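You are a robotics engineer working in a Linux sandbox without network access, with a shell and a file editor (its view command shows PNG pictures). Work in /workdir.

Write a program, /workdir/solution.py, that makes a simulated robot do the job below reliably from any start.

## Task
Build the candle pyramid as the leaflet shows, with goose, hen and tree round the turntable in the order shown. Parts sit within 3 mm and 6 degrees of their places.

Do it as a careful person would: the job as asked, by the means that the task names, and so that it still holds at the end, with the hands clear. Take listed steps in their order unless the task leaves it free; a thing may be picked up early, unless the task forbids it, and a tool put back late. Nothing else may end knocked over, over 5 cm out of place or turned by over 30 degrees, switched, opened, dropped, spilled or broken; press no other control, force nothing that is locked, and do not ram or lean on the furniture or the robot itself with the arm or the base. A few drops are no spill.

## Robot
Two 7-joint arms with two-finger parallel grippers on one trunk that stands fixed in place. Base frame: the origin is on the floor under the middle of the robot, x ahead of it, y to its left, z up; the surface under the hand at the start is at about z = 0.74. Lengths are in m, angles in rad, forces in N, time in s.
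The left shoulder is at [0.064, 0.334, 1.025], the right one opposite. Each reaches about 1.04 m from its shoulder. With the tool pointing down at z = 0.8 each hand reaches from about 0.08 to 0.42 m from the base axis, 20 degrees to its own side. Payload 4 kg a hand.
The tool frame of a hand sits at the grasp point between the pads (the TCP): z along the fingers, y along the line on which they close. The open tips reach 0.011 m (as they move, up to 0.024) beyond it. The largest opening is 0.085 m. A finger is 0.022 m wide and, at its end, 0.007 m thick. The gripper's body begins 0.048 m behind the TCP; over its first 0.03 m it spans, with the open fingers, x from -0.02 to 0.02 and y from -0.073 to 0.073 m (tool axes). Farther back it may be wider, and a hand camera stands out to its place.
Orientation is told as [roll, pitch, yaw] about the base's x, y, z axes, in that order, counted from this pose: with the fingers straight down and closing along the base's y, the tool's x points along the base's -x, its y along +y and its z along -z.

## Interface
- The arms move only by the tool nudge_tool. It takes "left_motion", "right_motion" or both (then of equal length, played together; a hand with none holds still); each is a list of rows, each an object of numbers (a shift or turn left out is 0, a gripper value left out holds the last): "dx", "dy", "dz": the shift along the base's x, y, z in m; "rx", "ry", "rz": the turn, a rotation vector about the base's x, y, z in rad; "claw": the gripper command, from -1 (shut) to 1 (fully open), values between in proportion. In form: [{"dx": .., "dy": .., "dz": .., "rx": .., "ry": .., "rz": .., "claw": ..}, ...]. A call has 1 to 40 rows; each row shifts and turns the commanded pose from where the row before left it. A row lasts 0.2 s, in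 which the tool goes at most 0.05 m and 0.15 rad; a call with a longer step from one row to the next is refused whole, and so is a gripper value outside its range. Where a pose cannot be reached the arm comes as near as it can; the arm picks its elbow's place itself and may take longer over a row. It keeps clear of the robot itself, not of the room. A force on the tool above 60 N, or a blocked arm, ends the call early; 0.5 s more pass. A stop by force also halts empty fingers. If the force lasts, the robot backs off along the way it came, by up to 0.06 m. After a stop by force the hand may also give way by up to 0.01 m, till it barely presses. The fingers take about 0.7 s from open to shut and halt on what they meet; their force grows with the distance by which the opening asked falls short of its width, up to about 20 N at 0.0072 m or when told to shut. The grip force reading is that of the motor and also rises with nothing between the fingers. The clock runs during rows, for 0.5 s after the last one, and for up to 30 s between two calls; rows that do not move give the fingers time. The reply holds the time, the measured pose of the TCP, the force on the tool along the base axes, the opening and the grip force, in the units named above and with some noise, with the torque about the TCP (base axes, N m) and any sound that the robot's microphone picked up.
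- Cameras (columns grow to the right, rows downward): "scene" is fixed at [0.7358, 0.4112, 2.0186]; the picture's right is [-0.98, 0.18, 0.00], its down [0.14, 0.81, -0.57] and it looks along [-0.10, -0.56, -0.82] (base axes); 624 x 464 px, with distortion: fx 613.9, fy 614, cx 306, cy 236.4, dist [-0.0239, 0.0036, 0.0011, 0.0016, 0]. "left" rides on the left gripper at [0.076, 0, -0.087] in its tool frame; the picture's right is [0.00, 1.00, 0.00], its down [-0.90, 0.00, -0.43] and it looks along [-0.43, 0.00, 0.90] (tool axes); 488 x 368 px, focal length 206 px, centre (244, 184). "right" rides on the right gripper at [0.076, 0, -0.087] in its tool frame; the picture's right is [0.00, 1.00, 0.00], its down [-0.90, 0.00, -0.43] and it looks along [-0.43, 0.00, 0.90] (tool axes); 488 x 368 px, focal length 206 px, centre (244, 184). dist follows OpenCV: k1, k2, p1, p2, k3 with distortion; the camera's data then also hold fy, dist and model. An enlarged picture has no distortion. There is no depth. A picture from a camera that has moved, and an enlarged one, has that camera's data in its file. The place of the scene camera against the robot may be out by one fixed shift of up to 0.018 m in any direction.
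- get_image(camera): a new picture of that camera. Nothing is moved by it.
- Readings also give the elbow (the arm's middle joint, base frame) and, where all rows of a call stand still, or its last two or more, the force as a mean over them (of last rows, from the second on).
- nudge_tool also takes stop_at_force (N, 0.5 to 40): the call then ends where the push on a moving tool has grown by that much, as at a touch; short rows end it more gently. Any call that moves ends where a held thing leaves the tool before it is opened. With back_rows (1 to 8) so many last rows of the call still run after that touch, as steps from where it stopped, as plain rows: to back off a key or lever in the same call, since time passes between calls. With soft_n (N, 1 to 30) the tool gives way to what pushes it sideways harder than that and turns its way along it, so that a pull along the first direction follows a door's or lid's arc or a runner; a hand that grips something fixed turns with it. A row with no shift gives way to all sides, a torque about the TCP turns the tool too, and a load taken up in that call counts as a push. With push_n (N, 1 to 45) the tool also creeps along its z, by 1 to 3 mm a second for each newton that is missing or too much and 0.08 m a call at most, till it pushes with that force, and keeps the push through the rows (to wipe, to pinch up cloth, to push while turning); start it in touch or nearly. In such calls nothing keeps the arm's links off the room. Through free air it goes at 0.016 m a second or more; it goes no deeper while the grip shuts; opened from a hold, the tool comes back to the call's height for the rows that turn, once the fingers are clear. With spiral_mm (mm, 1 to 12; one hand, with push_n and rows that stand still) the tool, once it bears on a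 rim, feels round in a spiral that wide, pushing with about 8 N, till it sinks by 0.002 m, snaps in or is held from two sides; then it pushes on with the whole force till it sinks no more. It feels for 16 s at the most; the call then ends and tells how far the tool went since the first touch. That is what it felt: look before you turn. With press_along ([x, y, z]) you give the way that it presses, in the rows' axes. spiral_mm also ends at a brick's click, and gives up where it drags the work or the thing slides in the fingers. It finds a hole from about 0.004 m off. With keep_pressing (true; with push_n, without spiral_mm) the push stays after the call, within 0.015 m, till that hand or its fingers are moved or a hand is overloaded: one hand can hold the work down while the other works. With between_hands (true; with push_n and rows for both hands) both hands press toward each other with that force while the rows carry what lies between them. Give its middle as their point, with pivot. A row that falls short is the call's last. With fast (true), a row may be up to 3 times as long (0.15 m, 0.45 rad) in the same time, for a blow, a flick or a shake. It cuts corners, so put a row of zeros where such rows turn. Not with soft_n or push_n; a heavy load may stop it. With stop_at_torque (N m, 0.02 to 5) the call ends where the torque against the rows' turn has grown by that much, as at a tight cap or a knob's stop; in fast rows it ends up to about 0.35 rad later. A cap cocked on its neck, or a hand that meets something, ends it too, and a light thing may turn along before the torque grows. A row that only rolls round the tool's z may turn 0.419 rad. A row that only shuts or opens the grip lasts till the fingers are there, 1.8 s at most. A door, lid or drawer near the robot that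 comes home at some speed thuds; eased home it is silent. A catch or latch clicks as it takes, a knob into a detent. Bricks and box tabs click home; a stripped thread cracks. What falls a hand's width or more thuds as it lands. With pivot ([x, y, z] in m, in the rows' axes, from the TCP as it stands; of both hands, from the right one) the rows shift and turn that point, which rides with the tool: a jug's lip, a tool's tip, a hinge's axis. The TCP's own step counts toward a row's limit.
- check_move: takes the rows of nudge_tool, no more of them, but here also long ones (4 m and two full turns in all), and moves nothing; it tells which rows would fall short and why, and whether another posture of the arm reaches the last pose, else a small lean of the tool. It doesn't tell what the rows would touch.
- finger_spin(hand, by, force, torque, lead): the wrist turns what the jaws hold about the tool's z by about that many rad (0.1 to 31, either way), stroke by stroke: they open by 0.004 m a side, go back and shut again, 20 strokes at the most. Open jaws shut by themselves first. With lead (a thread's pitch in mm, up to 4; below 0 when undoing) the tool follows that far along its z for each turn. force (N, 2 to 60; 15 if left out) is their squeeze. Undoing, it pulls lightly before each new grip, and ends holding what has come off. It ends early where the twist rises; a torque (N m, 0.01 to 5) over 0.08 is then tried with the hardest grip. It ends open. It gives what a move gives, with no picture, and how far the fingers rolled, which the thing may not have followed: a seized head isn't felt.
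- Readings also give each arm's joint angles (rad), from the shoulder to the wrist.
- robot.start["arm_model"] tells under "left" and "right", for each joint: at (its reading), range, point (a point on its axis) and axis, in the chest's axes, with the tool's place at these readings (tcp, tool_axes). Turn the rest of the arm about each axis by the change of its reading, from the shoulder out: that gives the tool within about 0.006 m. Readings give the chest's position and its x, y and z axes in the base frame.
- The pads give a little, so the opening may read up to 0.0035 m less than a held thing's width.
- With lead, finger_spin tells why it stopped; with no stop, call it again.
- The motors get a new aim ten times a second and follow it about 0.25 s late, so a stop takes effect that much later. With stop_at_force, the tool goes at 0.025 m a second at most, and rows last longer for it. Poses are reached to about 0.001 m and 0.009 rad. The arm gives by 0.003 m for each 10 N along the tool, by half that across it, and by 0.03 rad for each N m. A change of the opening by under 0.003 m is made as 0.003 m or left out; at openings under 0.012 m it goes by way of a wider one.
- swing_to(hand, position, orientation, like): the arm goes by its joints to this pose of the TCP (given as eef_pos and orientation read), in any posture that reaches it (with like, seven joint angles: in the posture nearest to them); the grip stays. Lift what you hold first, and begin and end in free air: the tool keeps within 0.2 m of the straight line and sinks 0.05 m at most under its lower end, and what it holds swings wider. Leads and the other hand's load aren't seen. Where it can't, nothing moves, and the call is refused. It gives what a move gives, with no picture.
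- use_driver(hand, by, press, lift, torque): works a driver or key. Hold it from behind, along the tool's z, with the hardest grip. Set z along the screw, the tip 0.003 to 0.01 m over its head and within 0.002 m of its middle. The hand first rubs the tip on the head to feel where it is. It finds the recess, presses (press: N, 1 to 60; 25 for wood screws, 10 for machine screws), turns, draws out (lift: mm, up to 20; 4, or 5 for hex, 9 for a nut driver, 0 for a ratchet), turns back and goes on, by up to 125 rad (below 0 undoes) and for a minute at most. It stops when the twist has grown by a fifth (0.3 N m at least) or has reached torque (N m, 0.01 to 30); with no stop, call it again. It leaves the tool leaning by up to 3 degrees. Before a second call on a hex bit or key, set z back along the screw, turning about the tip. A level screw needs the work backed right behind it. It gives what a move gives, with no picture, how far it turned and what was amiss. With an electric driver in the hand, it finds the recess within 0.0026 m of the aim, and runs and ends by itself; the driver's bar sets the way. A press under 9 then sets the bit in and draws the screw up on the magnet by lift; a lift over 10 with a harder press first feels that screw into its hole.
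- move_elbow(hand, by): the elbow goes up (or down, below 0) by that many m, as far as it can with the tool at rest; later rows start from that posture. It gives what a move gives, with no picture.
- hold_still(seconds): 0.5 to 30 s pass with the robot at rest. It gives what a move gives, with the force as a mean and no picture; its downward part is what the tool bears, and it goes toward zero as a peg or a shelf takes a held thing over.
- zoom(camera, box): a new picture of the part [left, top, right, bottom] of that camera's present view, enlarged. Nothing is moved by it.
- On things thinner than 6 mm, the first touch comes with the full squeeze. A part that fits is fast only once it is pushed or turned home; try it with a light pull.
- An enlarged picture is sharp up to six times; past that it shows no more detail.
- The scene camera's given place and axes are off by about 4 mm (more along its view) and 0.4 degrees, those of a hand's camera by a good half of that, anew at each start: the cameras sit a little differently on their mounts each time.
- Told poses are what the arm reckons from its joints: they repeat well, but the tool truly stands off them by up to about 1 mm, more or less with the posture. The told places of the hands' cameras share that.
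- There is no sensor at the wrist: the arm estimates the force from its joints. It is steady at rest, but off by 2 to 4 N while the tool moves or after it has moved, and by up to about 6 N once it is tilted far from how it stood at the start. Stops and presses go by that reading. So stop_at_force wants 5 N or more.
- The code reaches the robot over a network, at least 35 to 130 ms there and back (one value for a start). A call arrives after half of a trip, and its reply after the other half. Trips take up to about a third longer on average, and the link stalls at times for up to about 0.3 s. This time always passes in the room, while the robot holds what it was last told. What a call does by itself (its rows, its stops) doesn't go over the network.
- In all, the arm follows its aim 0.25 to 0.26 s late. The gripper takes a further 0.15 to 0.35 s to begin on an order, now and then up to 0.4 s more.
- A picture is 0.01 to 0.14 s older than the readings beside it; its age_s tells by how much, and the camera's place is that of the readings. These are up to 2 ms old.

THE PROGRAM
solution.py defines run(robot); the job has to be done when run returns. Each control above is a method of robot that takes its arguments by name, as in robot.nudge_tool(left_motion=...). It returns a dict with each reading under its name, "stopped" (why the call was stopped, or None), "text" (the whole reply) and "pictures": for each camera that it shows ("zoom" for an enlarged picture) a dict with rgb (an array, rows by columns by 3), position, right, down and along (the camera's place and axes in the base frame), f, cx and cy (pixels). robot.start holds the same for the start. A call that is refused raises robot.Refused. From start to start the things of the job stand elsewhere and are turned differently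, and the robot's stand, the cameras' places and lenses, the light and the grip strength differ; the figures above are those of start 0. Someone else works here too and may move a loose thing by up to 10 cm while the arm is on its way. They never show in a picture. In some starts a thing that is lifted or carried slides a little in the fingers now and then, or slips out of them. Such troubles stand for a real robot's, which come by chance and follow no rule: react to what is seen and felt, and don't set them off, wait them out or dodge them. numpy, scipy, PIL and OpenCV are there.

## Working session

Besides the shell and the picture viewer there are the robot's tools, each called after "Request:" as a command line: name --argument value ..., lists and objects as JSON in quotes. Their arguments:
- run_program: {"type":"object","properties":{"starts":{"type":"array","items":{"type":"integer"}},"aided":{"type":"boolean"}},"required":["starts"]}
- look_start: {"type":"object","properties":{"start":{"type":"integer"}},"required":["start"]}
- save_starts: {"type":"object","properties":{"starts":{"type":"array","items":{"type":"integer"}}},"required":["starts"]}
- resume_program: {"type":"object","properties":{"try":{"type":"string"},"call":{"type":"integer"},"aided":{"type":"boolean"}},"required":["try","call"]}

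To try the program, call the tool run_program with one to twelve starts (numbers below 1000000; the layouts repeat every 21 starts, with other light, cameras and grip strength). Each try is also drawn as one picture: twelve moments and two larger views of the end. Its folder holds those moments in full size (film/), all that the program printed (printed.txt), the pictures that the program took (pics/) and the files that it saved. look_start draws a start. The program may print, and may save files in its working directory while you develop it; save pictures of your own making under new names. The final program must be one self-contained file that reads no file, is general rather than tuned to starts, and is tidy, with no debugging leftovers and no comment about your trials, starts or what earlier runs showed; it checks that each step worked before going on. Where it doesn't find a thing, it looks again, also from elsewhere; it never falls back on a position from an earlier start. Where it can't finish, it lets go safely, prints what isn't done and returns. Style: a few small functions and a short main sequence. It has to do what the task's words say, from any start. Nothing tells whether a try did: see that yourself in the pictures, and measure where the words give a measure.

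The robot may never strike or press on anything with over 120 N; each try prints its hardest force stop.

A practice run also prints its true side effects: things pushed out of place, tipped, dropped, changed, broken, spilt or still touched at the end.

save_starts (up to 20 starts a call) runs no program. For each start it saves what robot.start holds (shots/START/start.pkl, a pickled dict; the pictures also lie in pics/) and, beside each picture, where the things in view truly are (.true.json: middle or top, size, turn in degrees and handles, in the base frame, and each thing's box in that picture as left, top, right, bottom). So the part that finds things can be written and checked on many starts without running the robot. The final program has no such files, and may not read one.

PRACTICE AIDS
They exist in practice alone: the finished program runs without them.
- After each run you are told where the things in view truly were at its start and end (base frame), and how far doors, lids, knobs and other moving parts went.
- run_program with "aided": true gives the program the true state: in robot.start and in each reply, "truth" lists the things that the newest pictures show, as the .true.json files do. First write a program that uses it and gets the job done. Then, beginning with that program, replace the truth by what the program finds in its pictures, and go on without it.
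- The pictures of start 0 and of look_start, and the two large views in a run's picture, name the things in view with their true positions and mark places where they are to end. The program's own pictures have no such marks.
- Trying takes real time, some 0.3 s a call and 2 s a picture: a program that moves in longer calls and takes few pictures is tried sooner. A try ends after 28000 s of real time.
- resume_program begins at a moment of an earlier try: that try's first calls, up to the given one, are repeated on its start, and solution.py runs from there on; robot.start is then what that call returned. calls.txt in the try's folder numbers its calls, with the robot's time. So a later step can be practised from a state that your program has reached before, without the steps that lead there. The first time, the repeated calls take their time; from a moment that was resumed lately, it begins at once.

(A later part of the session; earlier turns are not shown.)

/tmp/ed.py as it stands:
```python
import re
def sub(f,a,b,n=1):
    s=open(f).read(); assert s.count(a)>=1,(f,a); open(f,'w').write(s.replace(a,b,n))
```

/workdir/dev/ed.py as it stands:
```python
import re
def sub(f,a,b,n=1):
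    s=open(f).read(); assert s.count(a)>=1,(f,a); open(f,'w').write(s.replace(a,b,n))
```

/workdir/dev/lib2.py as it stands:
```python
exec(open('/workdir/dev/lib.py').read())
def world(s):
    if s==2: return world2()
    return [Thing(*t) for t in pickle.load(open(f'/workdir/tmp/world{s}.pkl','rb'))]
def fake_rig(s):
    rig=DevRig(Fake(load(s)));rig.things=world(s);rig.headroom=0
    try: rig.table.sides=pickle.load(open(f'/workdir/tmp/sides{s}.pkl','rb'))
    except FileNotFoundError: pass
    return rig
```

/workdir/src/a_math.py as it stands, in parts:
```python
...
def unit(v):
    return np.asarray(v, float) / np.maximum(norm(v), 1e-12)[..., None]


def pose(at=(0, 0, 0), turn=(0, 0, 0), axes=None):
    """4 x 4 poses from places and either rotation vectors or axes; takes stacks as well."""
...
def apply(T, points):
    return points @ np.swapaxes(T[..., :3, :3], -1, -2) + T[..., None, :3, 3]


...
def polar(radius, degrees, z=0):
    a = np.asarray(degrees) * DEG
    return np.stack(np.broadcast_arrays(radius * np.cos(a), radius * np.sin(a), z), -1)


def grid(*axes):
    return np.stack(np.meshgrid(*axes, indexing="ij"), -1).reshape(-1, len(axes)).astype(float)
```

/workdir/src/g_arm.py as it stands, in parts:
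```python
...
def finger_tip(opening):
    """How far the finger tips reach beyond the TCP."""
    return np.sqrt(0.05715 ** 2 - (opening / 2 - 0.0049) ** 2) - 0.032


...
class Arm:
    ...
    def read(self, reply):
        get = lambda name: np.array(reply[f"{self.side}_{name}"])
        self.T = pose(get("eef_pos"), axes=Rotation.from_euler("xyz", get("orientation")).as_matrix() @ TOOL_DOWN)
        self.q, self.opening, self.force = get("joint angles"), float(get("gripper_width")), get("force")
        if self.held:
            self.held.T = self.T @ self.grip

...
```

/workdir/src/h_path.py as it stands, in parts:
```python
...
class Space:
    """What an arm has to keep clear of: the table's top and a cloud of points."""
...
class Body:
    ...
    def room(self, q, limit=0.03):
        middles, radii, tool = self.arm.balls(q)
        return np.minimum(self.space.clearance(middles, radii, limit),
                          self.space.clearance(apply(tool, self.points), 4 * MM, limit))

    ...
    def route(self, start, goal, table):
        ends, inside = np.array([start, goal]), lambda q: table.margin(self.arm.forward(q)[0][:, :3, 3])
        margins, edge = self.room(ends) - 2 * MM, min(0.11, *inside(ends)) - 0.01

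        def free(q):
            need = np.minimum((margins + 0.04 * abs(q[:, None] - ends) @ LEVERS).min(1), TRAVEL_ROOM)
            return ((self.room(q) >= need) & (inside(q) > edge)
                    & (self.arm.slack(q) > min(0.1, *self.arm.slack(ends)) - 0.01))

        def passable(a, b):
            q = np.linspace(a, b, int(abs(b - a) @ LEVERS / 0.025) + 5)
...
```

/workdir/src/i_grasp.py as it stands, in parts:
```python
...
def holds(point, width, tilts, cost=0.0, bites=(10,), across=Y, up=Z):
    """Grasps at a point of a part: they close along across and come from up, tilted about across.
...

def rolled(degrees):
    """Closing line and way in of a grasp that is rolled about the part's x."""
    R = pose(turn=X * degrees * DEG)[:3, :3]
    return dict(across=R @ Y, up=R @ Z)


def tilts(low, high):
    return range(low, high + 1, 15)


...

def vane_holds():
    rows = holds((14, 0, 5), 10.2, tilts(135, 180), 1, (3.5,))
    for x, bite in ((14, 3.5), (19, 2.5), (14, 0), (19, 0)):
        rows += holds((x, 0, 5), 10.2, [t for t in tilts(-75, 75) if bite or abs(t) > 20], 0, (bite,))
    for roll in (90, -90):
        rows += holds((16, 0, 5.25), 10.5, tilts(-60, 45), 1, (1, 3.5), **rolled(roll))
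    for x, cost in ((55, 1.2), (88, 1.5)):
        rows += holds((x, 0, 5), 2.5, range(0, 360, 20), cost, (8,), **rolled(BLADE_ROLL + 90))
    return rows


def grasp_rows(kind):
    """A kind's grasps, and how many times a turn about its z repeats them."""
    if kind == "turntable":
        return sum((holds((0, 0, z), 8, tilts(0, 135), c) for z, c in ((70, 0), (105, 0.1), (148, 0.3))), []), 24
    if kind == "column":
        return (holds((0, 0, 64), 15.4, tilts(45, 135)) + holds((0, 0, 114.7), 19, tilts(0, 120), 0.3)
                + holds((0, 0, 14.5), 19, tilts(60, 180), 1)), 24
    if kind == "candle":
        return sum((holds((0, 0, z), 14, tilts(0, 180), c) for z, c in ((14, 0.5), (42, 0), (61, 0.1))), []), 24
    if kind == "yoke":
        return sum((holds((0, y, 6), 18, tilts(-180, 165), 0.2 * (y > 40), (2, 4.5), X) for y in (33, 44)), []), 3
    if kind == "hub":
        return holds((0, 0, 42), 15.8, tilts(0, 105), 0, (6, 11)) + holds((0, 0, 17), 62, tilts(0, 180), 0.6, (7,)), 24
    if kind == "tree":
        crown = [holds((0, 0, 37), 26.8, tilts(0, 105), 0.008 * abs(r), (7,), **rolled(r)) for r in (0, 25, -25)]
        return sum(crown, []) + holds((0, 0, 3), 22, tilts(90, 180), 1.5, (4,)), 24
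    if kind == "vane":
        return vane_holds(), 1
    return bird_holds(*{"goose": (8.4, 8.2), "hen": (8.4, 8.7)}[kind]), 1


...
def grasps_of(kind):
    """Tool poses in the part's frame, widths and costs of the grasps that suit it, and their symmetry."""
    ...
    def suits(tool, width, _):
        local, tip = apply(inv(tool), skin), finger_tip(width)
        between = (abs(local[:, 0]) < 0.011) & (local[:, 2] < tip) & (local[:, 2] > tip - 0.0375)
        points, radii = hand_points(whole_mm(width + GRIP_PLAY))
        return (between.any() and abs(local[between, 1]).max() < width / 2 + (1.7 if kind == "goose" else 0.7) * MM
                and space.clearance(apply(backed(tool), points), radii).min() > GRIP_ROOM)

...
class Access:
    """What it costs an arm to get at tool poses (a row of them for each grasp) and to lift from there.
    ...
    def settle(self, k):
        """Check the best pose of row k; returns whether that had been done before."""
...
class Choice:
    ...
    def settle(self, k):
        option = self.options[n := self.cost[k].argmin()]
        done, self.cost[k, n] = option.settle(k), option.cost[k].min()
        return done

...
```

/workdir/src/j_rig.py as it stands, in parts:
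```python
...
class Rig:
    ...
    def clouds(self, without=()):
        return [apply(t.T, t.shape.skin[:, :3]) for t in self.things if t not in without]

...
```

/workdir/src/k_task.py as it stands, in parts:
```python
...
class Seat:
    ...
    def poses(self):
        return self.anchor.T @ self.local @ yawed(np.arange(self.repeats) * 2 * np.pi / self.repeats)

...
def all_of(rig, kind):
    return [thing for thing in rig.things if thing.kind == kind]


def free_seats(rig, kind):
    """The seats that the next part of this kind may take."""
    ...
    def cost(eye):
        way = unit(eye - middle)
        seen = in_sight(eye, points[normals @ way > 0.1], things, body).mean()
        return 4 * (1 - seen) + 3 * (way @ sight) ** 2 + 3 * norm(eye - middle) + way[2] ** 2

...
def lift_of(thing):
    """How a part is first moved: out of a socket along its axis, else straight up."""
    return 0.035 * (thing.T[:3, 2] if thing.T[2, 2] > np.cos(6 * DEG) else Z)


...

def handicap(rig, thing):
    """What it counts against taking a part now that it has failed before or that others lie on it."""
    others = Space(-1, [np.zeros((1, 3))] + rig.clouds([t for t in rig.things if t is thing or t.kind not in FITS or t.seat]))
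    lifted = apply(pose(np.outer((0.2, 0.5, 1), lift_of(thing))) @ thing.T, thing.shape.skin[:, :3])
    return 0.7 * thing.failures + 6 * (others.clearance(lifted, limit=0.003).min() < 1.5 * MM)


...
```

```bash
    views = [rig.snap(None, place + 0.2 * BALL) for place in patches(middles, 0.13)]
    if belied(rig, rig.things[0], views):
        follow_base(rig)
    for rotor in [t for t in standing if t.kind in ROTORS and t.seat]:
        follow_spin(rig, rotor, views_of(rotor, views))
    for thing in standing[1:]:
        if thing in rig.things and belied(rig, thing, views):
            rig.forget(thing)
    rig.note("review", views, missing(rig))
    if rig.leads or set(missing(rig)) & set(STEPS):
        search(rig, views, patches(np.array(rig.leads or [rig.things[0].T[:3, 3]]), 0.12), 0.25)
''')
sub(L,'''    cells, found = cells[votes > min(0.35, 0.7 * votes.max())], []
    while len(cells) > 2 and len(found) < 8:
        patch = max(cKDTree(cells).query_ball_point(cells, 0.15), key=len)
        found.append((cells[patch].min(0) + cells[patch].max(0)) / 2)
        cells = np.delete(cells, patch, 0)
    return found
''','''    return patches(cells[votes > min(0.35, 0.7 * votes.max())], 0.15, 2)[:8]
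''')
s=open(L).read()
i=s.index('def patches(');j=s.index('def belied(')
blk=s[i:j];s=s[:i]+s[j:]
blk=blk.replace('def patches(points, radius):','def patches(points, radius, strays=0):').replace('that cover the points, the fullest','that cover the points but for so many strays, the fullest').replace('while len(points):','while len(points) > strays:')
s=s.replace('def spots(',blk+'def spots(')
open(L,'w').write(s)
sub(A,'''TRAVEL_ROOM =''','''HEADROOM = 0.24                                     # height kept over the table while things on it are unknown
TRAVEL_ROOM =''')
EOF
python3 /tmp/e2.py && cat > src/m_main.py <<'EOF'


# ---------------------------------------------------------------- the job

def undone(rig):
    """The leaflet's steps that are not done, in their order."""
    return [kind for kind in STEPS if sum(bool(thing.seat) for thing in all_of(rig, kind)) < KIT[kind]]


def advance(rig):
    """Do the next action towards the first step that is not done."""
    kind, holder = undone(rig)[0], next((arm for arm in rig.arms if arm.held), None)
    action = None if holder and holder.held.failures > 2 and CHANCE.random() < 0.5 else plan(rig, kind)
    if action:
        return action()
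    if holder:
        set_down(rig, holder)
    raise Trouble(f"no way was found to bring a {kind} to its place")


def build(rig):
    """Work through the steps, looking everything over after each setback and at the end."""
    unsure, most, idle = False, 0, 0
    while idle < PATIENCE:
        try:
            if unsure or not undone(rig):
                review(rig)
                if not undone(rig):
                    return
            unsure = False
            advance(rig)
            idle += 1
        except Trouble as trouble:
            print(f"Setback: {trouble}.")
            rig.note("trouble", trouble)
            unsure, idle = True, idle + 3
        if (seated := sum(bool(thing.seat) for thing in rig.things)) > most:
            most, idle = seated, 0


def withdraw(rig):
    """Lay down whatever is still held and draw both hands back."""
    for arm in rig.arms:
        for _ in range(3):
            try:
                if arm.held:
                    set_down(rig, arm)
                rig.park(arm)
                break
            except Trouble as trouble:
                print(f"Setback: {trouble}.")


def run(robot):
    rig = Rig(robot)
    try:
        survey(rig)
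        build(rig)
    except Trouble as trouble:
        print(f"Stopped: {trouble}.")
    if undone(rig):
        withdraw(rig)
    print("Not done: " + ", ".join(undone(rig)) if undone(rig) else "The pyramid is built.")
EOF
python3 - <<'EOF'
exec(open('/workdir/dev/ed.py').read())
sub('/workdir/src/a_math.py','''ARMS_ROOM = 0.05 ''','''PATIENCE = 40                                       # actions without progress before giving up; setbacks count thrice
ARMS_ROOM = 0.05 ''')
EOF
cat > dev/f1.py <<'EOF'
"""dry run on saved worlds: python3 dev/f1.py "[0,1]" """
exec(open('/workdir/dev/lib2.py').read())
import traceback
def locate(rig,thing,views): return True
def follow_spin(*a): pass
def measure(rig,thing,seat): return seat.error(thing.T)
Rig.pictures=lambda *a: []
_slide=Rig.slide
def slide(s,arm,*g,opening=None,**k):
    if opening==0: opening=s.want
    return _slide(s,arm,*g,opening=opening,**k)
Rig.slide=slide
_close=close_on
def close_on(rig,arm,thing,width,tool): rig.want=width;return _close(rig,arm,thing,width,tool)
for s in eval(sys.argv[1]):
    rig=fake_rig(s);out=[];T0=time.time();plans=[]
    rig.note=lambda *a: plans.append(a) if a[0]=='plan' else None
    for n in range(150):
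        todo=[k for k in undone(rig) if any(not t.seat for t in all_of(rig,k))]
        if not todo: break
        kind=todo[0];t0=time.time();plans.clear()
        try:
            action=plan(rig,kind)
            if not action: raise Trouble('no plan')
            name=action.func.__name__;p=plans[-1];t1=time.time()-t0
            action()
            if name!='put' or p[2]>2: out.append(f"{kind[:4]}:{name[:4]}{p[3][0]}({p[2]:.1f}"+(f",{p[6]:.0f}d" if name=='spin' else '')+(f",w{p[5][-1]*1000:.0f}" if kind=='vane' and name=='pick' else '')+(f",{t1:.0f}s+{time.time()-t0-t1:.0f}" if time.time()-t0>8 else '')+')')
        except Trouble as e:
            out.append(f'**{kind} FAIL {e} {time.time()-t0:.0f}s**')
            t=next((a.held for a in rig.arms if a.held),None) or next(t for t in all_of(rig,kind) if not t.seat)
            for a in rig.arms: a.held=None
            st=free_seats(rig,kind)[0];t.T=st.poses()[0];t.seat=st
    print(s,f'cpu {time.time()-T0:.0f} sim {rig.robot.clock:.0f}',' '.join(out),flush=True)
EOF
export OPENBLAS_NUM_THREADS=1; (timeout 550 python3 dev/f1.py "[2]" & timeout 550 python3 dev/f1.py "[5]"; wait)
```

```text
Traceback (most recent call last):
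  File "/workdir/dev/f1.py", line 26, in <module>
    action()
    ~~~~~~^^
  File "/workdir/src/k_task.py", line 220, in pick
    rig.go(arm, postures[1], postures[::2])
    ~~~~~~^^^^^^^^^^^^^^^^^^^^^^^^^^^^^^^^^
  File "/workdir/src/j_rig.py", line 154, in go
    path = None if not meeting and self.in_the_way(other, taken) else self.body(arm).path(arm.q, goal)
                                                                      ~~~~~~~~~~~~~~~~~~~^^^^^^^^^^^^^
  File "/workdir/src/h_path.py", line 59, in path
    return self.table and self.route(start, goal, self.table) or self.route(start, goal, Table())
                                                                 ~~~~~~~~~~^^^^^^^^^^^^^^^^^^^^^^
  File "/workdir/src/h_path.py", line 91, in route
    if not known.setdefault(edge, known.get(edge) or passable(*nodes[list(edge)])):
                                                     ~~~~~~~~^^^^^^^^^^^^^^^^^^^^
  File "/workdir/src/h_path.py", line 72, in passable
    return all(free(q[k::4]).all() for k in (1, 3, 2, 0))
  File "/workdir/src/h_path.py", line 72, in <genexpr>
    return all(free(q[k::4]).all() for k in (1, 3, 2, 0))
               ~~~~^^^^^^^^^
  File "/workdir/src/h_path.py", line 67, in free
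    return ((self.room(q) >= need) & (inside(q) > edge)
                                      ^^^^^^^^^^^^^^^^
ValueError: operands could not be broadcast together with shapes (13,) (2,) 
Traceback (most recent call last):
  File "/workdir/dev/f1.py", line 26, in <module>
    action()
    ~~~~~~^^
  File "/workdir/src/k_task.py", line 265, in put
    rig.go(arm, postures[2])
    ~~~~~~^^^^^^^^^^^^^^^^^^
  File "/workdir/src/j_rig.py", line 154, in go
    path = None if not meeting and self.in_the_way(other, taken) else self.body(arm).path(arm.q, goal)
                                                                      ~~~~~~~~~~~~~~~~~~~^^^^^^^^^^^^^
  File "/workdir/src/h_path.py", line 59, in path
    return self.table and self.route(start, goal, self.table) or self.route(start, goal, Table())
                          ~~~~~~~~~~^^^^^^^^^^^^^^^^^^^^^^^^^
  File "/workdir/src/h_path.py", line 91, in route
    if not known.setdefault(edge, known.get(edge) or passable(*nodes[list(edge)])):
                                                     ~~~~~~~~^^^^^^^^^^^^^^^^^^^^
  File "/workdir/src/h_path.py", line 72, in passable
    return all(free(q[k::4]).all() for k in (1, 3, 2, 0))
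  File "/workdir/src/h_path.py", line 72, in <genexpr>
    return all(free(q[k::4]).all() for k in (1, 3, 2, 0))
               ~~~~^^^^^^^^^
  File "/workdir/src/h_path.py", line 67, in free
    return ((self.room(q) >= need) & (inside(q) > edge)
                                      ^^^^^^^^^^^^^^^^
ValueError: operands could not be broadcast together with shapes (13,) (2,) 
```

```bash
cd /workdir && python3 - <<'EOF'
exec(open('/workdir/dev/ed.py').read())
H='/workdir/src/h_path.py'
sub(H,"margins, edge = self.room(ends)","margins, brink = self.room(ends)")
sub(H,"(inside(q) > edge)","(inside(q) > brink)")
EOF
export OPENBLAS_NUM_THREADS=1; (timeout 550 python3 dev/f1.py "[2]" & timeout 550 python3 dev/f1.py "[5]"; wait)
```

```text
5 cpu 59 sim 537 turn:pickl(0.3) goos:pickr(0.9) hen:pickl(1.2) tree:pickl(0.1) colu:pickl(0.2) colu:pickr(0.3) colu:pickr(0.1) **yoke FAIL no plan 0s** cand:pickr(0.2) cand:pickl(0.2) cand:pickr(0.5) hub:pickr(0.2) vane:pickr(1.0,w10) vane:pickr(1.1,w10) vane:pickr(6.3,w2) vane:handr(4.4) vane:spinr(7.4,51d) vane:pickr(6.5,w2) vane:handr(4.4) **vane FAIL no plan 0s** **vane FAIL no plan 0s**
2 cpu 74 sim 551 turn:pickl(0.3) goos:pickr(1.8) hen:pickr(1.2) tree:pickl(0.6) colu:pickl(0.2) colu:pickl(0.1) colu:pickr(0.4) yoke:pickl(0.4) cand:pickr(0.1) cand:pickl(0.1) cand:pickr(0.3) hub:pickl(0.2) vane:pickl(5.0,w2) vane:handl(4.3) vane:pickl(5.0,w2) vane:handl(4.4) vane:pickr(5.1,w2) vane:handr(4.2,0s+13) **vane FAIL no plan 1s** **vane FAIL no plan 1s** **vane FAIL no plan 1s**
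```

```bash
cd /workdir && cat > dev/q2.py <<'EOF'
exec(open('/workdir/dev/lib2.py').read())
s=int(sys.argv[1]);kind=sys.argv[2]
rig=fake_rig(s)
for k in STEPS[:STEPS.index(kind)]:
    for t in all_of(rig,k):
        st=free_seats(rig,k)[0];t.T=st.poses()[0];t.seat=st
tools,widths,costs,turns=grasps_of(kind)
print(len(tools),'grasps')
def feas(a):
    for k in range(len(a.cost)):
        while np.isfinite(a.cost[k]).any() and not a.settle(k): pass
    return a.cost.min(1)
for t in all_of(rig,kind):
    print(t.T[:3,3].round(3),Rotation.from_matrix(t.T[:3,:3]).as_euler('xyz',degrees=True).round(),'handicap',handicap(rig,t))
    for arm in rig.arms:
        c=feas(Access(arm,Space(rig.table.height,rig.clouds([t])),t.T@turns@tools[:,None],widths,lift_of(t)))
        print('   ',arm.side,[(int(k),round(widths[k]*1000)) for k in np.argsort(c)[:min(12,np.isfinite(c).sum())]],np.isfinite(c).sum())
for seat in free_seats(rig,kind):
    print('seat',seat.poses()[0][:3,3].round(3),(np.arctan2(*seat.poses()[0][1::-1,0])/DEG).round())
    for arm in rig.arms:
        c=feas(Access(arm,Space(rig.table.height,rig.clouds()),seat.poses()@tools[:,None],widths,Z*(seat.depth+HOVER)))
        print('   ',arm.side,[(int(k),round(widths[k]*1000)) for k in np.argsort(c)[:min(12,np.isfinite(c).sum())]],np.isfinite(c).sum())
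EOF
export OPENBLAS_NUM_THREADS=1; python3 dev/q2.py 2 vane; python3 dev/q2.py 5 yoke
```

```text
100 grasps
[ 0.7   -0.058  0.774] [-3.  0.  0.] handicap 0.0
    left [(38, 10), (22, 10), (23, 10), (37, 10), (36, 10), (39, 10)] 6
    right [(38, 10), (22, 10), (36, 10), (23, 10), (37, 10), (39, 10), (14, 10), (15, 10)] 8
[ 0.7   -0.113  0.774] [-3.  0.  0.] handicap 0.0
    left [(38, 10), (36, 10), (22, 10), (23, 10), (37, 10), (39, 10)] 6
    right [(38, 10), (14, 10), (36, 10), (22, 10), (23, 10), (37, 10), (39, 10), (15, 10)] 8
[ 0.7   -0.223  0.774] [-3.  0.  0.] handicap 0.0
    left [(22, 10), (36, 10), (23, 10), (37, 10), (38, 10), (39, 10)] 6
    right [(38, 10), (14, 10), (22, 10), (23, 10), (36, 10), (37, 10), (39, 10), (15, 10)] 8
[ 0.898 -0.04   0.752] [ -65.    0. -101.] handicap 0.0
    left [] 0
    right [] 0
[ 0.61  -0.131  0.752] [-64.   0.  51.] handicap 0.0
    left [] 0
    right [] 0
[ 0.528 -0.17   0.752] [-64.   0.  79.] handicap 0.0
    left [] 0
    right [] 0
seat [0.701 0.111 0.947] -90.0
    left [] 0
    right [(79, 2), (55, 2), (77, 2), (53, 2), (75, 2), (51, 2), (52, 2), (76, 2), (54, 2), (50, 2), (78, 2), (74, 2)] 12
seat [0.719 0.121 0.947] -30.0
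    left [(90, 2)] 1
    right [] 0
seat [0.719 0.142 0.947] 30.0
    left [(65, 2), (89, 2), (88, 2), (64, 2), (63, 2), (62, 2), (87, 2), (86, 2), (60, 2), (61, 2), (90, 2), (84, 2)] 13
    right [] 0
seat [0.701 0.153 0.947] 90.0
    left [(64, 2), (88, 2), (87, 2), (63, 2), (61, 2), (85, 2), (89, 2), (65, 2), (58, 2), (59, 2), (82, 2), (83, 2)] 27
    right [(65, 2), (64, 2), (90, 2), (86, 2), (87, 2), (62, 2), (63, 2), (88, 2), (89, 2)] 9
seat [0.682 0.142 0.947] 150.0
    left [(62, 2), (86, 2), (60, 2), (84, 2), (58, 2), (74, 2), (50, 2), (59, 2), (85, 2), (61, 2), (87, 2), (63, 2)] 24
    right [(84, 2), (86, 2), (62, 2), (59, 2), (83, 2), (60, 2), (58, 2), (82, 2), (89, 2), (63, 2), (88, 2), (65, 2)] 25
seat [0.682 0.121 0.947] -150.0
    left [(78, 2), (54, 2), (56, 2), (80, 2), (76, 2), (52, 2), (74, 2), (50, 2), (55, 2), (79, 2), (53, 2), (77, 2)] 18
    right [(85, 2), (61, 2), (51, 2), (75, 2), (59, 2), (83, 2), (77, 2), (58, 2), (82, 2), (56, 2), (53, 2), (80, 2)] 28
96 grasps
[ 0.992 -0.265  0.742] [ 2.  0. 94.] handicap 0.0
    left [] 0
    right [] 0
seat [ 0.651 -0.412  0.889] 102.0
    left [] 0
    right [(27, 18), (26, 18), (66, 18), (67, 18), (71, 18), (70, 18), (31, 18), (30, 18), (62, 18), (63, 18), (22, 18), (23, 18)] 44
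```

```bash
cd /workdir && cat > dev/q3.py <<'EOF'
exec(open('/workdir/dev/lib2.py').read())
tools,widths,costs,turns=grasps_of('vane')
for k in range(0,len(tools),2):
    T=tools[k];tip=T[:3,3]+T[:3,2]*finger_tip(widths[k])
    print(k,round(widths[k]*1000,1),'tip',(tip*1000).round(1),'z',T[:3,2].round(2),'y',T[:3,1].round(2),round(costs[k],2)) if k<54 else None
rig=fake_rig(2)
for t in all_of(rig,'vane'): print(((apply(t.T,t.shape.hull)[:,2].min()-.74)*1000).round(1),end=' ')
for s in (0,1,3,4,5,6,7,8):
    rig=fake_rig(s)
    print(s,[(Rotation.from_matrix(t.T[:3,:3]).as_euler('xyz',degrees=True).round()[:2].astype(int).tolist(),round((t.T[2,3]-rig.things[0].T[2,3])*1000)) for t in all_of(rig,'vane')])
EOF
export OPENBLAS_NUM_THREADS=1; python3 dev/q3.py
```

```text
0 10.2 tip [13.1  0.   8.4] z [-0.26  0.    0.97] y [0. 1. 0.] 1.21
2 10.2 tip [14.   0.   8.5] z [-0.  0.  1.] y [0. 1. 0.] 1.21
4 10.2 tip [17.4  0.   4.1] z [ 0.97  0.   -0.26] y [0. 1. 0.] 0.21
6 10.2 tip [17.   0.   3.3] z [ 0.87  0.   -0.5 ] y [0. 1. 0.] 0.21
8 10.2 tip [16.5  0.   2.5] z [ 0.71  0.   -0.71] y [0. 1. 0.] 0.21
10 10.2 tip [15.8  0.   2. ] z [ 0.5   0.   -0.87] y [0. 1. 0.] 0.21
12 10.2 tip [14.9  0.   1.6] z [ 0.26  0.   -0.97] y [0. 1. 0.] 0.21
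14 10.2 tip [14.   0.   1.5] z [ 0.  0. -1.] y [0. 1. 0.] 0.21
16 10.2 tip [13.1  0.   1.6] z [-0.26  0.   -0.97] y [0. 1. 0.] 0.21
18 10.2 tip [21.4  0.   4.4] z [ 0.97  0.   -0.26] y [0. 1. 0.] 0.27
20 10.2 tip [21.2  0.   3.8] z [ 0.87  0.   -0.5 ] y [0. 1. 0.] 0.27
22 10.2 tip [20.8  0.   3.2] z [ 0.71  0.   -0.71] y [0. 1. 0.] 0.27
24 10.2 tip [14.  0.  5.] z [ 0.97  0.   -0.26] y [0. 1. 0.] 0.42
26 10.2 tip [14.  0.  5.] z [ 0.87  0.   -0.5 ] y [0. 1. 0.] 0.42
28 10.2 tip [14.  0.  5.] z [ 0.71  0.   -0.71] y [0. 1. 0.] 0.42
30 10.2 tip [14.  0.  5.] z [ 0.5   0.   -0.87] y [0. 1. 0.] 0.42
32 10.2 tip [19.  0.  5.] z [ 0.97  0.   -0.26] y [0. 1. 0.] 0.42
34 10.2 tip [19.  0.  5.] z [ 0.87  0.   -0.5 ] y [0. 1. 0.] 0.42
36 10.2 tip [19.  0.  5.] z [ 0.71  0.   -0.71] y [0. 1. 0.] 0.42
38 10.2 tip [19.  0.  5.] z [ 0.5   0.   -0.87] y [0. 1. 0.] 0.42
40 10.5 tip [15.5  0.9  5.2] z [-0.5   0.87 -0.  ] y [0. 0. 1.] 1.36
42 10.5 tip [15.5 -0.9  5.2] z [-0.5  -0.87 -0.  ] y [ 0.  0. -1.] 1.36
44 2.5 tip [55.   6.8  9.2] z [0.   0.85 0.53] y [ 0.   -0.53  0.85] 1.2
46 2.5 tip [52.3  6.4  9. ] z [-0.34  0.8   0.5 ] y [ 0.   -0.53  0.85] 1.2
48 2.5 tip [49.9  5.2  8.2] z [-0.64  0.65  0.41] y [ 0.   -0.53  0.85] 1.2
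50 2.5 tip [48.1  3.4  7.1] z [-0.87  0.42  0.26] y [ 0.   -0.53  0.85] 1.2
52 2.5 tip [47.1  1.2  5.7] z [-0.98  0.15  0.09] y [ 0.   -0.53  0.85] 1.2
14.4 14.4 14.4 0.6 0.3 0.3 0 [([-65, 0], 12), ([-64, 0], 12), ([-39, 11], 20), ([-64, 0], 12), ([-33, 5], 18), ([0, -1], 20)]
1 [([-3, 0], 34), ([-3, 0], 34), ([-3, 0], 34), ([-4, -1], 33), ([-65, 0], 11), ([-86, -8], 7)]
3 [([-4, 0], 33), ([-4, 0], 33), ([-64, 0], 13), ([-64, 0], 12), ([-24, 23], 40), ([7, -2], 20)]
4 [([-4, 0], 33), ([-5, 0], 33), ([-64, 0], 11), ([-34, 11], 19), ([-64, 0], 12), ([-39, 17], 30)]
5 [([-3, 0], 33), ([-64, 0], 12), ([-86, -8], 6), ([-34, 5], 19), ([-65, 0], 11), ([-86, -8], 6)]
6 [([-4, 0], 33), ([-3, 0], 33), ([-64, 0], 12), ([-17, 10], 21), ([-64, 0], 11), ([-39, 17], 30)]
7 [([-8, 0], 32), ([-4, 0], 33), ([-4, 0], 33), ([-62, 0], 12), ([-65, 0], 11), ([-64, 0], 11)]
8 [([-3, 0], 34), ([-3, 0], 33), ([-3, 0], 33), ([-3, 0], 33), ([-64, 0], 12), ([-64, 0], 11)]
```

```bash
cd /workdir && cat > /tmp/e3.py <<'EOF'
exec(open('/workdir/dev/ed.py').read())
I='/workdir/src/i_grasp.py'
sub(I,'''def rolled(degrees):''','''def nips(point, width, tilts, cost=0.0, depth=8, across=Y, up=Z):
    """Like holds, for a flat piece with this point on its top: the pads' lowest corner goes so deep down its sides."""
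    rows, up = [], unit(up)
    pad = grid(np.linspace(-11, 11, 23) * MM, [0], finger_tip(width * MM) - np.arange(30) * MM)
    for tool, *rest in holds(point, width, tilts, cost, (7,), across, up):
        offsets = apply(tool, pad) - np.multiply(point, MM)
        top = (offsets @ up).min() + depth * MM
        patch = offsets[offsets @ up < top].mean(0)
        rows.append((pose((patch @ up - top) * up - patch) @ tool, *rest))
    return rows


def rolled(degrees):''')
s=open(I).read()
i=s.index('def vane_holds');j=s.index('def grasp_rows')
s=s[:i]+'''def vane_holds():
    rows = nips((14, 0, 0), 10.2, tilts(-45, 0), 1, up=-Z)
    rows += nips((14, 0, 10.5), 10.2, tilts(-60, 60), 0, 7.8) + nips((19, 0, 10.5), 10.2, tilts(-60, 60), 0.1, 7)
    for roll, x in itertools.product((90, -90), (17.5, 20)):
        rows += nips((x, -5.1 * np.sign(roll), 5.25), 10.5, tilts(-60, 60), 0.6, **rolled(roll))
    for point, up in (((0, -4.6, -13.5), (0, -0.9, 0.44)), ((0, -3.9, -13.5), -Y), ((0, 3.9, -13.5), Y)):
        rows += nips(point, 7.8, tilts(-60, 60), 0.8, 6.5, X, up)
    rows += holds((0, 0, -14), 7.8, tilts(90, 270), 1, (6,))
    for x, cost in ((55, 1.4), (88, 1.8)):
        rows += holds((x, 0, 5), 2.5, range(0, 360, 20), cost, (8,), **rolled(BLADE_ROLL + 90))
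    return rows


def yoke_holds():
    rows = []
    for y, cost in ((34, 0), (44, 0.2)):
        rows += nips((0, y, 12), 18, tilts(-75, 75), cost, 9, X) + nips((0, y, 0), 18, tilts(-75, 75), cost, 9, X, -Z)
    for across in polar(1, (-20, 0, 20)):
        rows += nips((0, SOCKET_CIRCLE, 12), 29.8, tilts(-60, 60), 1, 9, across)
    return rows


'''+s[j:]
s=s.replace('''        return sum((holds((0, y, 6), 18, tilts(-180, 165), 0.2 * (y > 40), (2, 4.5), X) for y in (33, 44)), []), 3
''','''        return yoke_holds(), 3
''')
open(I,'w').write(s)
EOF
python3 /tmp/e3.py; sed -i 's/ if k<54 else None/ if widths[k]>.003 else None/; /^rig=fake/,$d' dev/q3.py; export OPENBLAS_NUM_THREADS=1; python3 dev/q3.py | cut -c1-90; python3 dev/q2.py 2 vane; python3 dev/q2.py 5 yoke
```

```text
0 10.2 tip [6.2 0.  0.2] z [-0.71  0.    0.71] y [0. 1. 0.] 1.0
2 10.2 tip [7.6 0.  2.5] z [-0.5   0.    0.87] y [0. 1. 0.] 1.0
4 10.2 tip [11.3  0.   5.2] z [-0.26  0.    0.97] y [0. 1. 0.] 1.0
6 10.2 tip [14.  0.  8.] z [0. 0. 1.] y [0. 1. 0.] 1.0
8 10.2 tip [22.5  0.  12.2] z [ 0.87  0.   -0.5 ] y [0. 1. 0.] 0.0
10 10.2 tip [21.8  0.  10.5] z [ 0.71  0.   -0.71] y [0. 1. 0.] 0.0
12 10.2 tip [20.5  0.   8.2] z [ 0.5   0.   -0.87] y [0. 1. 0.] 0.0
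14 10.2 tip [16.7  0.   5.5] z [ 0.26  0.   -0.97] y [0. 1. 0.] 0.0
16 10.2 tip [14.   0.   2.7] z [ 0.  0. -1.] y [0. 1. 0.] 0.0
18 10.2 tip [11.3  0.   5.5] z [-0.26  0.   -0.97] y [0. 1. 0.] 0.0
20 10.2 tip [7.5 0.  8.2] z [-0.5   0.   -0.87] y [0. 1. 0.] 0.0
22 10.2 tip [ 6.2  0.  10.5] z [-0.71  0.   -0.71] y [0. 1. 0.] 0.0
24 10.2 tip [ 5.5  0.  12.2] z [-0.87  0.   -0.5 ] y [0. 1. 0.] 0.0
26 10.2 tip [27.2  0.  13. ] z [ 0.87  0.   -0.5 ] y [0. 1. 0.] 0.1
28 10.2 tip [26.8  0.  11.3] z [ 0.71  0.   -0.71] y [0. 1. 0.] 0.1
30 10.2 tip [25.7  0.   9. ] z [ 0.5   0.   -0.87] y [0. 1. 0.] 0.1
32 10.2 tip [12.3  0.   9. ] z [-0.5   0.   -0.87] y [0. 1. 0.] 0.1
34 10.2 tip [11.2  0.  11.3] z [-0.71  0.   -0.71] y [0. 1. 0.] 0.1
36 10.5 tip [25.3 -4.9  5.2] z [ 0.71  0.71 -0.  ] y [0. 0. 1.] 0.6
38 10.5 tip [23.9 -2.6  5.2] z [ 0.5   0.87 -0.  ] y [0. 0. 1.] 0.6
40 10.5 tip [20.2  0.1  5.2] z [ 0.26  0.97 -0.  ] y [0. 0. 1.] 0.6
42 10.5 tip [17.5  2.9  5.2] z [ 0.  1. -0.] y [0. 0. 1.] 0.6
44 10.5 tip [11.1 -2.6  5.2] z [-0.5   0.87 -0.  ] y [0. 0. 1.] 0.6
46 10.5 tip [ 9.7 -4.9  5.2] z [-0.71  0.71 -0.  ] y [0. 0. 1.] 0.6
48 10.5 tip [27.8 -4.9  5.2] z [ 0.71  0.71 -0.  ] y [0. 0. 1.] 0.6
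50 10.5 tip [26.4 -2.6  5.2] z [ 0.5   0.87 -0.  ] y [0. 0. 1.] 0.6
52 10.5 tip [22.7  0.1  5.2] z [ 0.26  0.97 -0.  ] y [0. 0. 1.] 0.6
54 10.5 tip [20.   2.9  5.2] z [ 0.  1. -0.] y [0. 0. 1.] 0.6
56 10.5 tip [17.3  0.1  5.2] z [-0.26  0.97 -0.  ] y [0. 0. 1.] 0.6
58 10.5 tip [13.6 -2.6  5.2] z [-0.5   0.87 -0.  ] y [0. 0. 1.] 0.6
60 10.5 tip [12.2 -4.9  5.2] z [-0.71  0.71 -0.  ] y [0. 0. 1.] 0.6
62 10.5 tip [25.3  4.9  5.2] z [ 0.71 -0.71 -0.  ] y [ 0.  0. -1.] 0.6
64 10.5 tip [23.9  2.6  5.2] z [ 0.5  -0.87 -0.  ] y [ 0.  0. -1.] 0.6
66 10.5 tip [20.2 -0.1  5.2] z [ 0.26 -0.97 -0.  ] y [ 0.  0. -1.] 0.6
68 10.5 tip [17.5 -2.9  5.2] z [ 0. -1. -0.] y [ 0.  0. -1.] 0.6
70 10.5 tip [11.1  2.6  5.2] z [-0.5  -0.87 -0.  ] y [ 0.  0. -1.] 0.6
72 10.5 tip [9.7 4.9 5.2] z [-0.71 -0.71 -0.  ] y [ 0.  0. -1.] 0.6
74 10.5 tip [27.8  4.9  5.2] z [ 0.71 -0.71 -0.  ] y [ 0.  0. -1.] 0.6
76 10.5 tip [26.4  2.6  5.2] z [ 0.5  -0.87 -0.  ] y [ 0.  0. -1.] 0.6
78 10.5 tip [22.7 -0.1  5.2] z [ 0.26 -0.97 -0.  ] y [ 0.  0. -1.] 0.6
80 10.5 tip [20.  -2.9  5.2] z [ 0. -1. -0.] y [ 0.  0. -1.] 0.6
82 10.5 tip [17.3 -0.1  5.2] z [-0.26 -0.97 -0.  ] y [ 0.  0. -1.] 0.6
84 10.5 tip [13.6  2.6  5.2] z [-0.5  -0.87 -0.  ] y [ 0.  0. -1.] 0.6
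86 10.5 tip [12.2  4.9  5.2] z [-0.71 -0.71 -0.  ] y [ 0.  0. -1.] 0.6
88 7.8 tip [ 0.   6.9 -5.5] z [ 0.   -0.5   0.87] y [1. 0. 0.] 0.8
90 7.8 tip [ 0.   5.2 -5.7] z [ 0.   -0.71  0.71] y [1. 0. 0.] 0.8
92 7.8 tip [ 0.   2.9 -6.7] z [ 0.   -0.87  0.5 ] y [1. 0. 0.] 0.8
94 7.8 tip [  0.   -2.6 -13.5] z [ 0. -1.  0.] y [1. 0. 0.] 0.8
96 7.8 tip [  0.    0.2 -16.7] z [ 0.   -0.97 -0.26] y [1. 0. 0.] 0.8
98 7.8 tip [  0.    2.9 -20.3] z [ 0.   -0.87 -0.5 ] y [1. 0. 0.] 0.8
100 7.8 tip [  0.    5.2 -21.3] z [ 0.   -0.71 -0.71] y [1. 0. 0.] 0.8
102 7.8 tip [ -5.8   0.  -12.4] z [-0.97  0.    0.26] y [0. 1. 0.] 1.06
104 7.8 tip [ -5.2   0.  -11. ] z [-0.87  0.    0.5 ] y [0. 1. 0.] 1.06
106 7.8 tip [-4.2  0.  -9.8] z [-0.71  0.    0.71] y [0. 1. 0.] 1.06
108 7.8 tip [-3.   0.  -8.8] z [-0.5   0.    0.87] y [0. 1. 0.] 1.06
110 7.8 tip [-1.6  0.  -8.2] z [-0.26  0.    0.97] y [0. 1. 0.] 1.06
112 7.8 tip [-0.  0. -8.] z [-0.  0.  1.] y [0. 1. 0.] 1.06
114 7.8 tip [ 1.6  0.  -8.2] z [0.26 0.   0.97] y [0. 1. 0.] 1.06
116 7.8 tip [ 3.   0.  -8.8] z [0.5  0.   0.87] y [0. 1. 0.] 1.06
118 7.8 tip [ 4.2  0.  -9.8] z [0.71 0.   0.71] y [0. 1. 0.] 1.06
120 7.8 tip [  5.2   0.  -11. ] z [0.87 0.   0.5 ] y [0. 1. 0.] 1.06
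122 7.8 tip [  5.8   0.  -12.4] z [0.97 0.   0.26] y [0. 1. 0.] 1.06
124 7.8 tip [  6.   0. -14.] z [1. 0. 0.] y [0. 1. 0.] 1.06
182 grasps
[ 0.7   -0.058  0.774] [-3.  0.  0.] handicap 0.0
    left [(30, 10), (28, 10), (29, 10), (27, 10), (10, 10), (12, 10), (31, 10), (11, 10), (9, 10), (14, 10), (13, 10), (15, 10)] 12
    right [(30, 10), (28, 10), (29, 10), (27, 10), (10, 10), (9, 10), (11, 10), (31, 10), (12, 10), (14, 10), (13, 10), (15, 10)] 14
[ 0.7   -0.113  0.774] [-3.  0.  0.] handicap 0.0
    left [(30, 10), (28, 10), (10, 10), (29, 10), (27, 10), (12, 10), (9, 10), (11, 10), (31, 10), (13, 10), (14, 10), (15, 10)] 12
    right [(30, 10), (28, 10), (29, 10), (10, 10), (27, 10), (11, 10), (9, 10), (31, 10), (12, 10), (14, 10), (16, 10), (13, 10)] 14
[ 0.7   -0.223  0.774] [-3.  0.  0.] handicap 0.0
    left [(28, 10), (10, 10), (27, 10), (29, 10), (9, 10), (11, 10)] 6
    right [(30, 10), (28, 10), (29, 10), (27, 10), (31, 10), (9, 10), (10, 10), (11, 10), (12, 10), (14, 10), (13, 10), (16, 10)] 14
[ 0.898 -0.04   0.752] [ -65.    0. -101.] handicap 0.0
    left [] 0
    right [(44, 10), (58, 10), (45, 10), (59, 10), (56, 10), (57, 10)] 6
[ 0.61  -0.131  0.752] [-64.   0.  51.] handicap 0.0
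    left [] 0
    right [(51, 10), (39, 10), (41, 10), (53, 10), (43, 10), (55, 10), (49, 10), (37, 10), (48, 10), (36, 10), (38, 10), (50, 10)] 16
[ 0.528 -0.17   0.752] [-64.   0.  79.] handicap 0.0
    left [(58, 10), (44, 10), (59, 10), (45, 10)] 4
    right [(41, 10), (53, 10), (39, 10), (51, 10), (43, 10), (55, 10), (37, 10), (49, 10), (57, 10), (50, 10), (38, 10), (48, 10)] 18
seat [0.701 0.111 0.947] -90.0
    left [(29, 10), (31, 10), (11, 10), (30, 10), (28, 10), (13, 10), (10, 10), (27, 10), (15, 10), (12, 10), (26, 10), (14, 10)] 12
    right [(34, 10), (161, 2), (137, 2), (159, 2), (135, 2), (157, 2), (35, 10), (133, 2), (22, 10), (134, 2), (158, 2), (136, 2)] 18
seat [0.719 0.121 0.947] -30.0
    left [(172, 2), (29, 10), (31, 10), (28, 10), (30, 10), (11, 10), (10, 10), (13, 10), (12, 10), (26, 10), (15, 10), (27, 10)] 13
    right [] 0
seat [0.719 0.142 0.947] 30.0
    left [(30, 10), (147, 2), (171, 2), (170, 2), (146, 2), (28, 10), (145, 2), (144, 2), (169, 2), (168, 2), (142, 2), (143, 2)] 25
    right [(28, 10), (10, 10), (29, 10), (31, 10), (11, 10), (30, 10), (13, 10), (26, 10), (27, 10), (12, 10)] 10
seat [0.701 0.153 0.947] 90.0
    left [(34, 10), (32, 10), (146, 2), (170, 2), (169, 2), (145, 2), (143, 2), (167, 2), (171, 2), (147, 2), (140, 2), (141, 2)] 39
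    right [(147, 2), (146, 2), (172, 2), (168, 2), (169, 2), (144, 2), (145, 2), (170, 2), (171, 2), (29, 10), (11, 10), (27, 10)] 15
seat [0.682 0.142 0.947] 150.0
    left [(144, 2), (168, 2), (142, 2), (166, 2), (140, 2), (34, 10), (156, 2), (132, 2), (32, 10), (141, 2), (35, 10), (167, 2)] 36
    right [(166, 2), (168, 2), (144, 2), (141, 2), (165, 2), (142, 2), (140, 2), (164, 2), (171, 2), (145, 2), (170, 2), (147, 2)] 27
seat [0.682 0.121 0.947] -150.0
    left [(33, 10), (160, 2), (136, 2), (35, 10), (138, 2), (162, 2), (158, 2), (134, 2), (21, 10), (19, 10), (34, 10), (156, 2)] 30
    right [(33, 10), (35, 10), (167, 2), (143, 2), (133, 2), (157, 2), (141, 2), (165, 2), (159, 2), (140, 2), (164, 2), (138, 2)] 38
126 grasps
[ 0.992 -0.265  0.742] [ 2.  0. 94.] handicap 0.0
    left [] 0
    right [(38, 18), (39, 18), (3, 18), (2, 18)] 4
seat [ 0.651 -0.412  0.889] 102.0
    left [(53, 18), (52, 18)] 2
    right [(7, 18), (45, 18), (43, 18), (9, 18), (41, 18), (5, 18), (6, 18), (42, 18), (47, 18), (11, 18), (8, 18), (44, 18)] 34
```

```bash
cd /workdir && python3 - <<'EOF'
exec(open('/workdir/dev/ed.py').read())
I='/workdir/src/i_grasp.py'
sub(I,"""between = (abs(local[:, 0]) < 0.011) & (local[:, 2] < tip) & (local[:, 2] > tip - 0.0375)""",
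"""between = (abs(local - (tip - 0.019) * Z) < [0.011, width / 2 + GRIP_PLAY, 0.019]).all(1)""")
EOF
export OPENBLAS_NUM_THREADS=1; (timeout 570 python3 dev/f1.py "[0,1,2,3,4,5,6,7,8]" > tmp/f1a.txt 2>&1 & timeout 570 python3 dev/f1.py "[9,10,11,12,13,15,16,17,18]" > tmp/f1b.txt 2>&1; wait); cat tmp/f1a.txt tmp/f1b.txt
```

```text
0 cpu 64 sim 536 turn:pickr(0.2) goos:pickr(0.8) hen:pickr(1.5) tree:pickr(0.3) colu:pickr(0.1) colu:pickr(0.3) colu:pickr(0.3) yoke:pickr(0.6) cand:pickr(0.1) cand:pickr(0.1) cand:pickr(0.4) hub:pickr(0.2) vane:pickr(0.3,w10) vane:pickr(0.4,w10) vane:pickr(0.8,w10) vane:pickr(5.4,w2) vane:handr(4.6) **vane FAIL no way was found to spin the hub 3s** **vane FAIL no way was found to spin the hub 3s**
1 cpu 73 sim 561 turn:pickl(0.3) goos:pickr(0.8) hen:spinr(2.8,92d) hen:pickr(1.8) tree:pickr(0.3) colu:pickr(0.1) colu:pickr(0.3) colu:pickl(0.4) yoke:pickl(0.3) cand:pickl(0.1) cand:pickl(0.1) cand:pickr(0.2) hub:pickr(0.2) vane:pickl(0.4,w10) vane:pickl(0.4,w10) vane:pickl(0.8,w10) **vane FAIL no way was found to spin the hub 2s** vane:pickr(5.8,w2) vane:handr(4.7) **vane FAIL no plan 1s**
2 cpu 131 sim 703 turn:pickl(0.3) goos:pickr(1.8) hen:pickr(1.2) tree:pickl(0.6) colu:pickl(0.2) colu:pickl(0.1) colu:pickr(0.4) yoke:pickl(0.3) cand:pickl(0.1) cand:pickl(0.2) cand:pickr(0.2) hub:pickr(0.2) vane:pickl(0.5,w10) vane:pickl(0.5,w10) vane:pickl(0.6,w10) vane:pickr(5.6,w2) vane:handr(4.5) vane:pickr(5.7,w2) vane:handr(4.6) vane:pickr(5.9,w2) vane:handr(4.9)
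3 cpu 117 sim 636 turn:pickl(0.3) goos:pickl(1.0) hen:pickl(1.3) tree:pickr(0.2) colu:pickr(0.2) colu:pickl(0.2) colu:pickl(0.1) yoke:pickl(0.4) **candle FAIL no way was found for the right arm 24s** cand:pickl(0.2) cand:pickr(0.3) hub:pickr(0.2) vane:pickl(0.4,w10) vane:pickl(0.4,w10) vane:pickr(0.7,w10) vane:pickr(5.5,w2) vane:handr(4.5) vane:pickr(5.6,w2) vane:handr(4.5) **vane FAIL no plan 1s**
4 cpu 84 sim 681 turn:pickl(0.2) goos:pickr(0.8) hen:spinr(11.1,46d) hen:pickr(10.2) hen:handr(9.8) hen:handl(4.5) tree:pickr(0.1) colu:pickr(0.2) colu:pickr(0.2) colu:pickl(0.4) yoke:pickl(0.2) cand:pickr(0.1) cand:pickr(0.2) cand:pickl(0.2) hub:pickr(0.3) vane:pickr(0.4,w10) vane:pickl(0.5,w10) vane:pickr(5.5,w2) vane:handr(4.4) vane:pickr(5.5,w2) vane:handr(4.6) vane:pickr(5.9,w2) vane:handr(4.7) **vane FAIL no way was found to spin the hub 5s**
5 cpu 89 sim 569 turn:pickl(0.3) goos:pickr(0.9) hen:pickl(1.2) tree:pickl(0.1) colu:pickl(0.2) colu:pickr(0.3) colu:pickr(0.1) yoke:pickr(0.5) cand:pickr(0.2) cand:pickl(0.2) cand:pickr(0.5) hub:pickr(0.2) vane:pickr(0.5,w10) vane:pickr(0.5,w10) vane:pickr(5.5,w2,12s+2) **vane FAIL no place was found to pass the vane from hand to hand 1s** vane:pickr(5.7,w2) vane:handr(4.7) vane:pickr(5.7,w2) vane:handr(4.6) **vane FAIL no way was found to spin the hub 4s**
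9 cpu 65 sim 533 turn:pickr(0.3) goos:pickr(1.4) hen:pickr(1.2) tree:pickr(0.1) colu:pickr(0.1) colu:pickr(0.1) colu:pickl(0.3) yoke:pickr(0.8) cand:pickl(0.1) cand:pickr(0.2) cand:pickr(0.5) hub:pickr(0.2) vane:pickr(0.3,w10) vane:pickr(0.4,w10) vane:pickr(0.6,w10) vane:pickr(0.6,w10) **vane FAIL no way was found to spin the hub 3s** **vane FAIL no way was found to spin the hub 3s**
10 cpu 140 sim 530 turn:pickl(0.2) goos:pickr(1.0) hen:pickr(1.4) tree:pickr(1.0) colu:pickr(0.1) colu:pickr(0.1) colu:pickr(0.4) yoke:pickl(0.5) cand:pickl(0.1) cand:pickl(0.1) cand:pickr(0.3) hub:pickr(0.2) vane:pickr(0.5,w10) vane:pickr(0.5,w10) vane:pickl(5.6,w2) vane:handl(4.4) vane:pickl(5.6,w2) vane:handl(4.5,0s+14) **vane FAIL no way was found to spin the hub 4s** **vane FAIL no plan 1s**
11 cpu 67 sim 573 turn:pickr(0.4) goos:spinl(1.6,-27d) goos:pickl(0.8) hen:spinl(1.8,73d) hen:pickl(1.1) tree:pickr(0.2) colu:pickr(0.1) colu:pickr(0.1) colu:pickl(0.3) **yoke FAIL no plan 0s** cand:pickr(0.1) cand:pickl(0.1) cand:pickr(0.5) hub:pickr(0.3) vane:pickr(0.3,w10) vane:pickr(0.6,w10) vane:pickr(0.6,w10) vane:pickr(5.6,w2) vane:handr(4.5) vane:pickr(6.0,w2) vane:handr(4.9) **vane FAIL no way was found to spin the hub 3s**
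12 cpu 83 sim 622 turn:pickl(0.2) goos:pickr(0.9) hen:pickl(2.2) tree:pickr(0.3) colu:pickl(0.1) colu:pickr(0.2) colu:pickr(0.5) yoke:pickl(0.8) cand:pickr(0.1) cand:pickl(0.1) cand:pickr(0.3) hub:pickr(0.3) vane:pickl(0.4,w10) vane:pickr(0.6,w10) vane:pickr(5.5,w2) vane:handr(4.4) vane:pickr(5.5,w2) vane:handr(4.4) vane:pickr(5.9,w2) vane:handr(4.7) **vane FAIL no way was found to spin the hub 3s**
13 cpu 74 sim 645 turn:pickl(0.1) goos:pickl(1.0) hen:spinr(2.0,-46d) hen:pickr(1.1) tree:pickr(0.2) colu:pickr(0.1) colu:pickr(0.2) colu:pickr(0.5) yoke:pickl(0.4) cand:pickl(0.1) cand:pickl(0.2) cand:pickr(0.1) hub:pickr(0.2) vane:pickl(0.4,w10) vane:pickr(0.5,w10) vane:pickl(1.3,w10) **vane FAIL no way was found to spin the hub 3s** vane:pickl(5.5,w2) vane:handl(4.2) vane:pickr(6.0,w2) vane:handr(4.8)
15 cpu 82 sim 549 turn:pickl(0.2) goos:pickl(1.1) hen:pickl(1.4) tree:pickr(0.1) colu:pickr(0.1) colu:pickr(0.2) colu:pickl(0.1) yoke:pickl(0.6) cand:pickr(0.2) cand:pickl(0.1) cand:pickl(0.2) hub:pickr(0.2) vane:pickr(0.5,w10) vane:pickr(0.6,w10) vane:pickr(5.6,w2) vane:handr(4.2) vane:pickr(5.7,w2) vane:handr(4.5) **vane FAIL no way was found to spin the hub 4s** **vane FAIL no way was found to spin the hub 4s**
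16 cpu 57 sim 530 turn:pickl(0.1) goos:pickl(1.2) hen:spinl(1.9,47d) hen:pickl(1.0) tree:pickl(0.1) colu:pickl(0.1) colu:pickl(0.1) colu:pickl(0.3) yoke:pickl(0.4) cand:pickl(0.2) cand:pickl(0.3) cand:pickl(0.3) hub:pickl(0.2) vane:pickl(0.3,w10) vane:pickl(0.5,w10) vane:pickl(0.5,w10) vane:pickl(6.5,w2) vane:handl(5.5) **vane FAIL no way was found to spin the hub 4s** **vane FAIL no way was found to spin the hub 4s**
```

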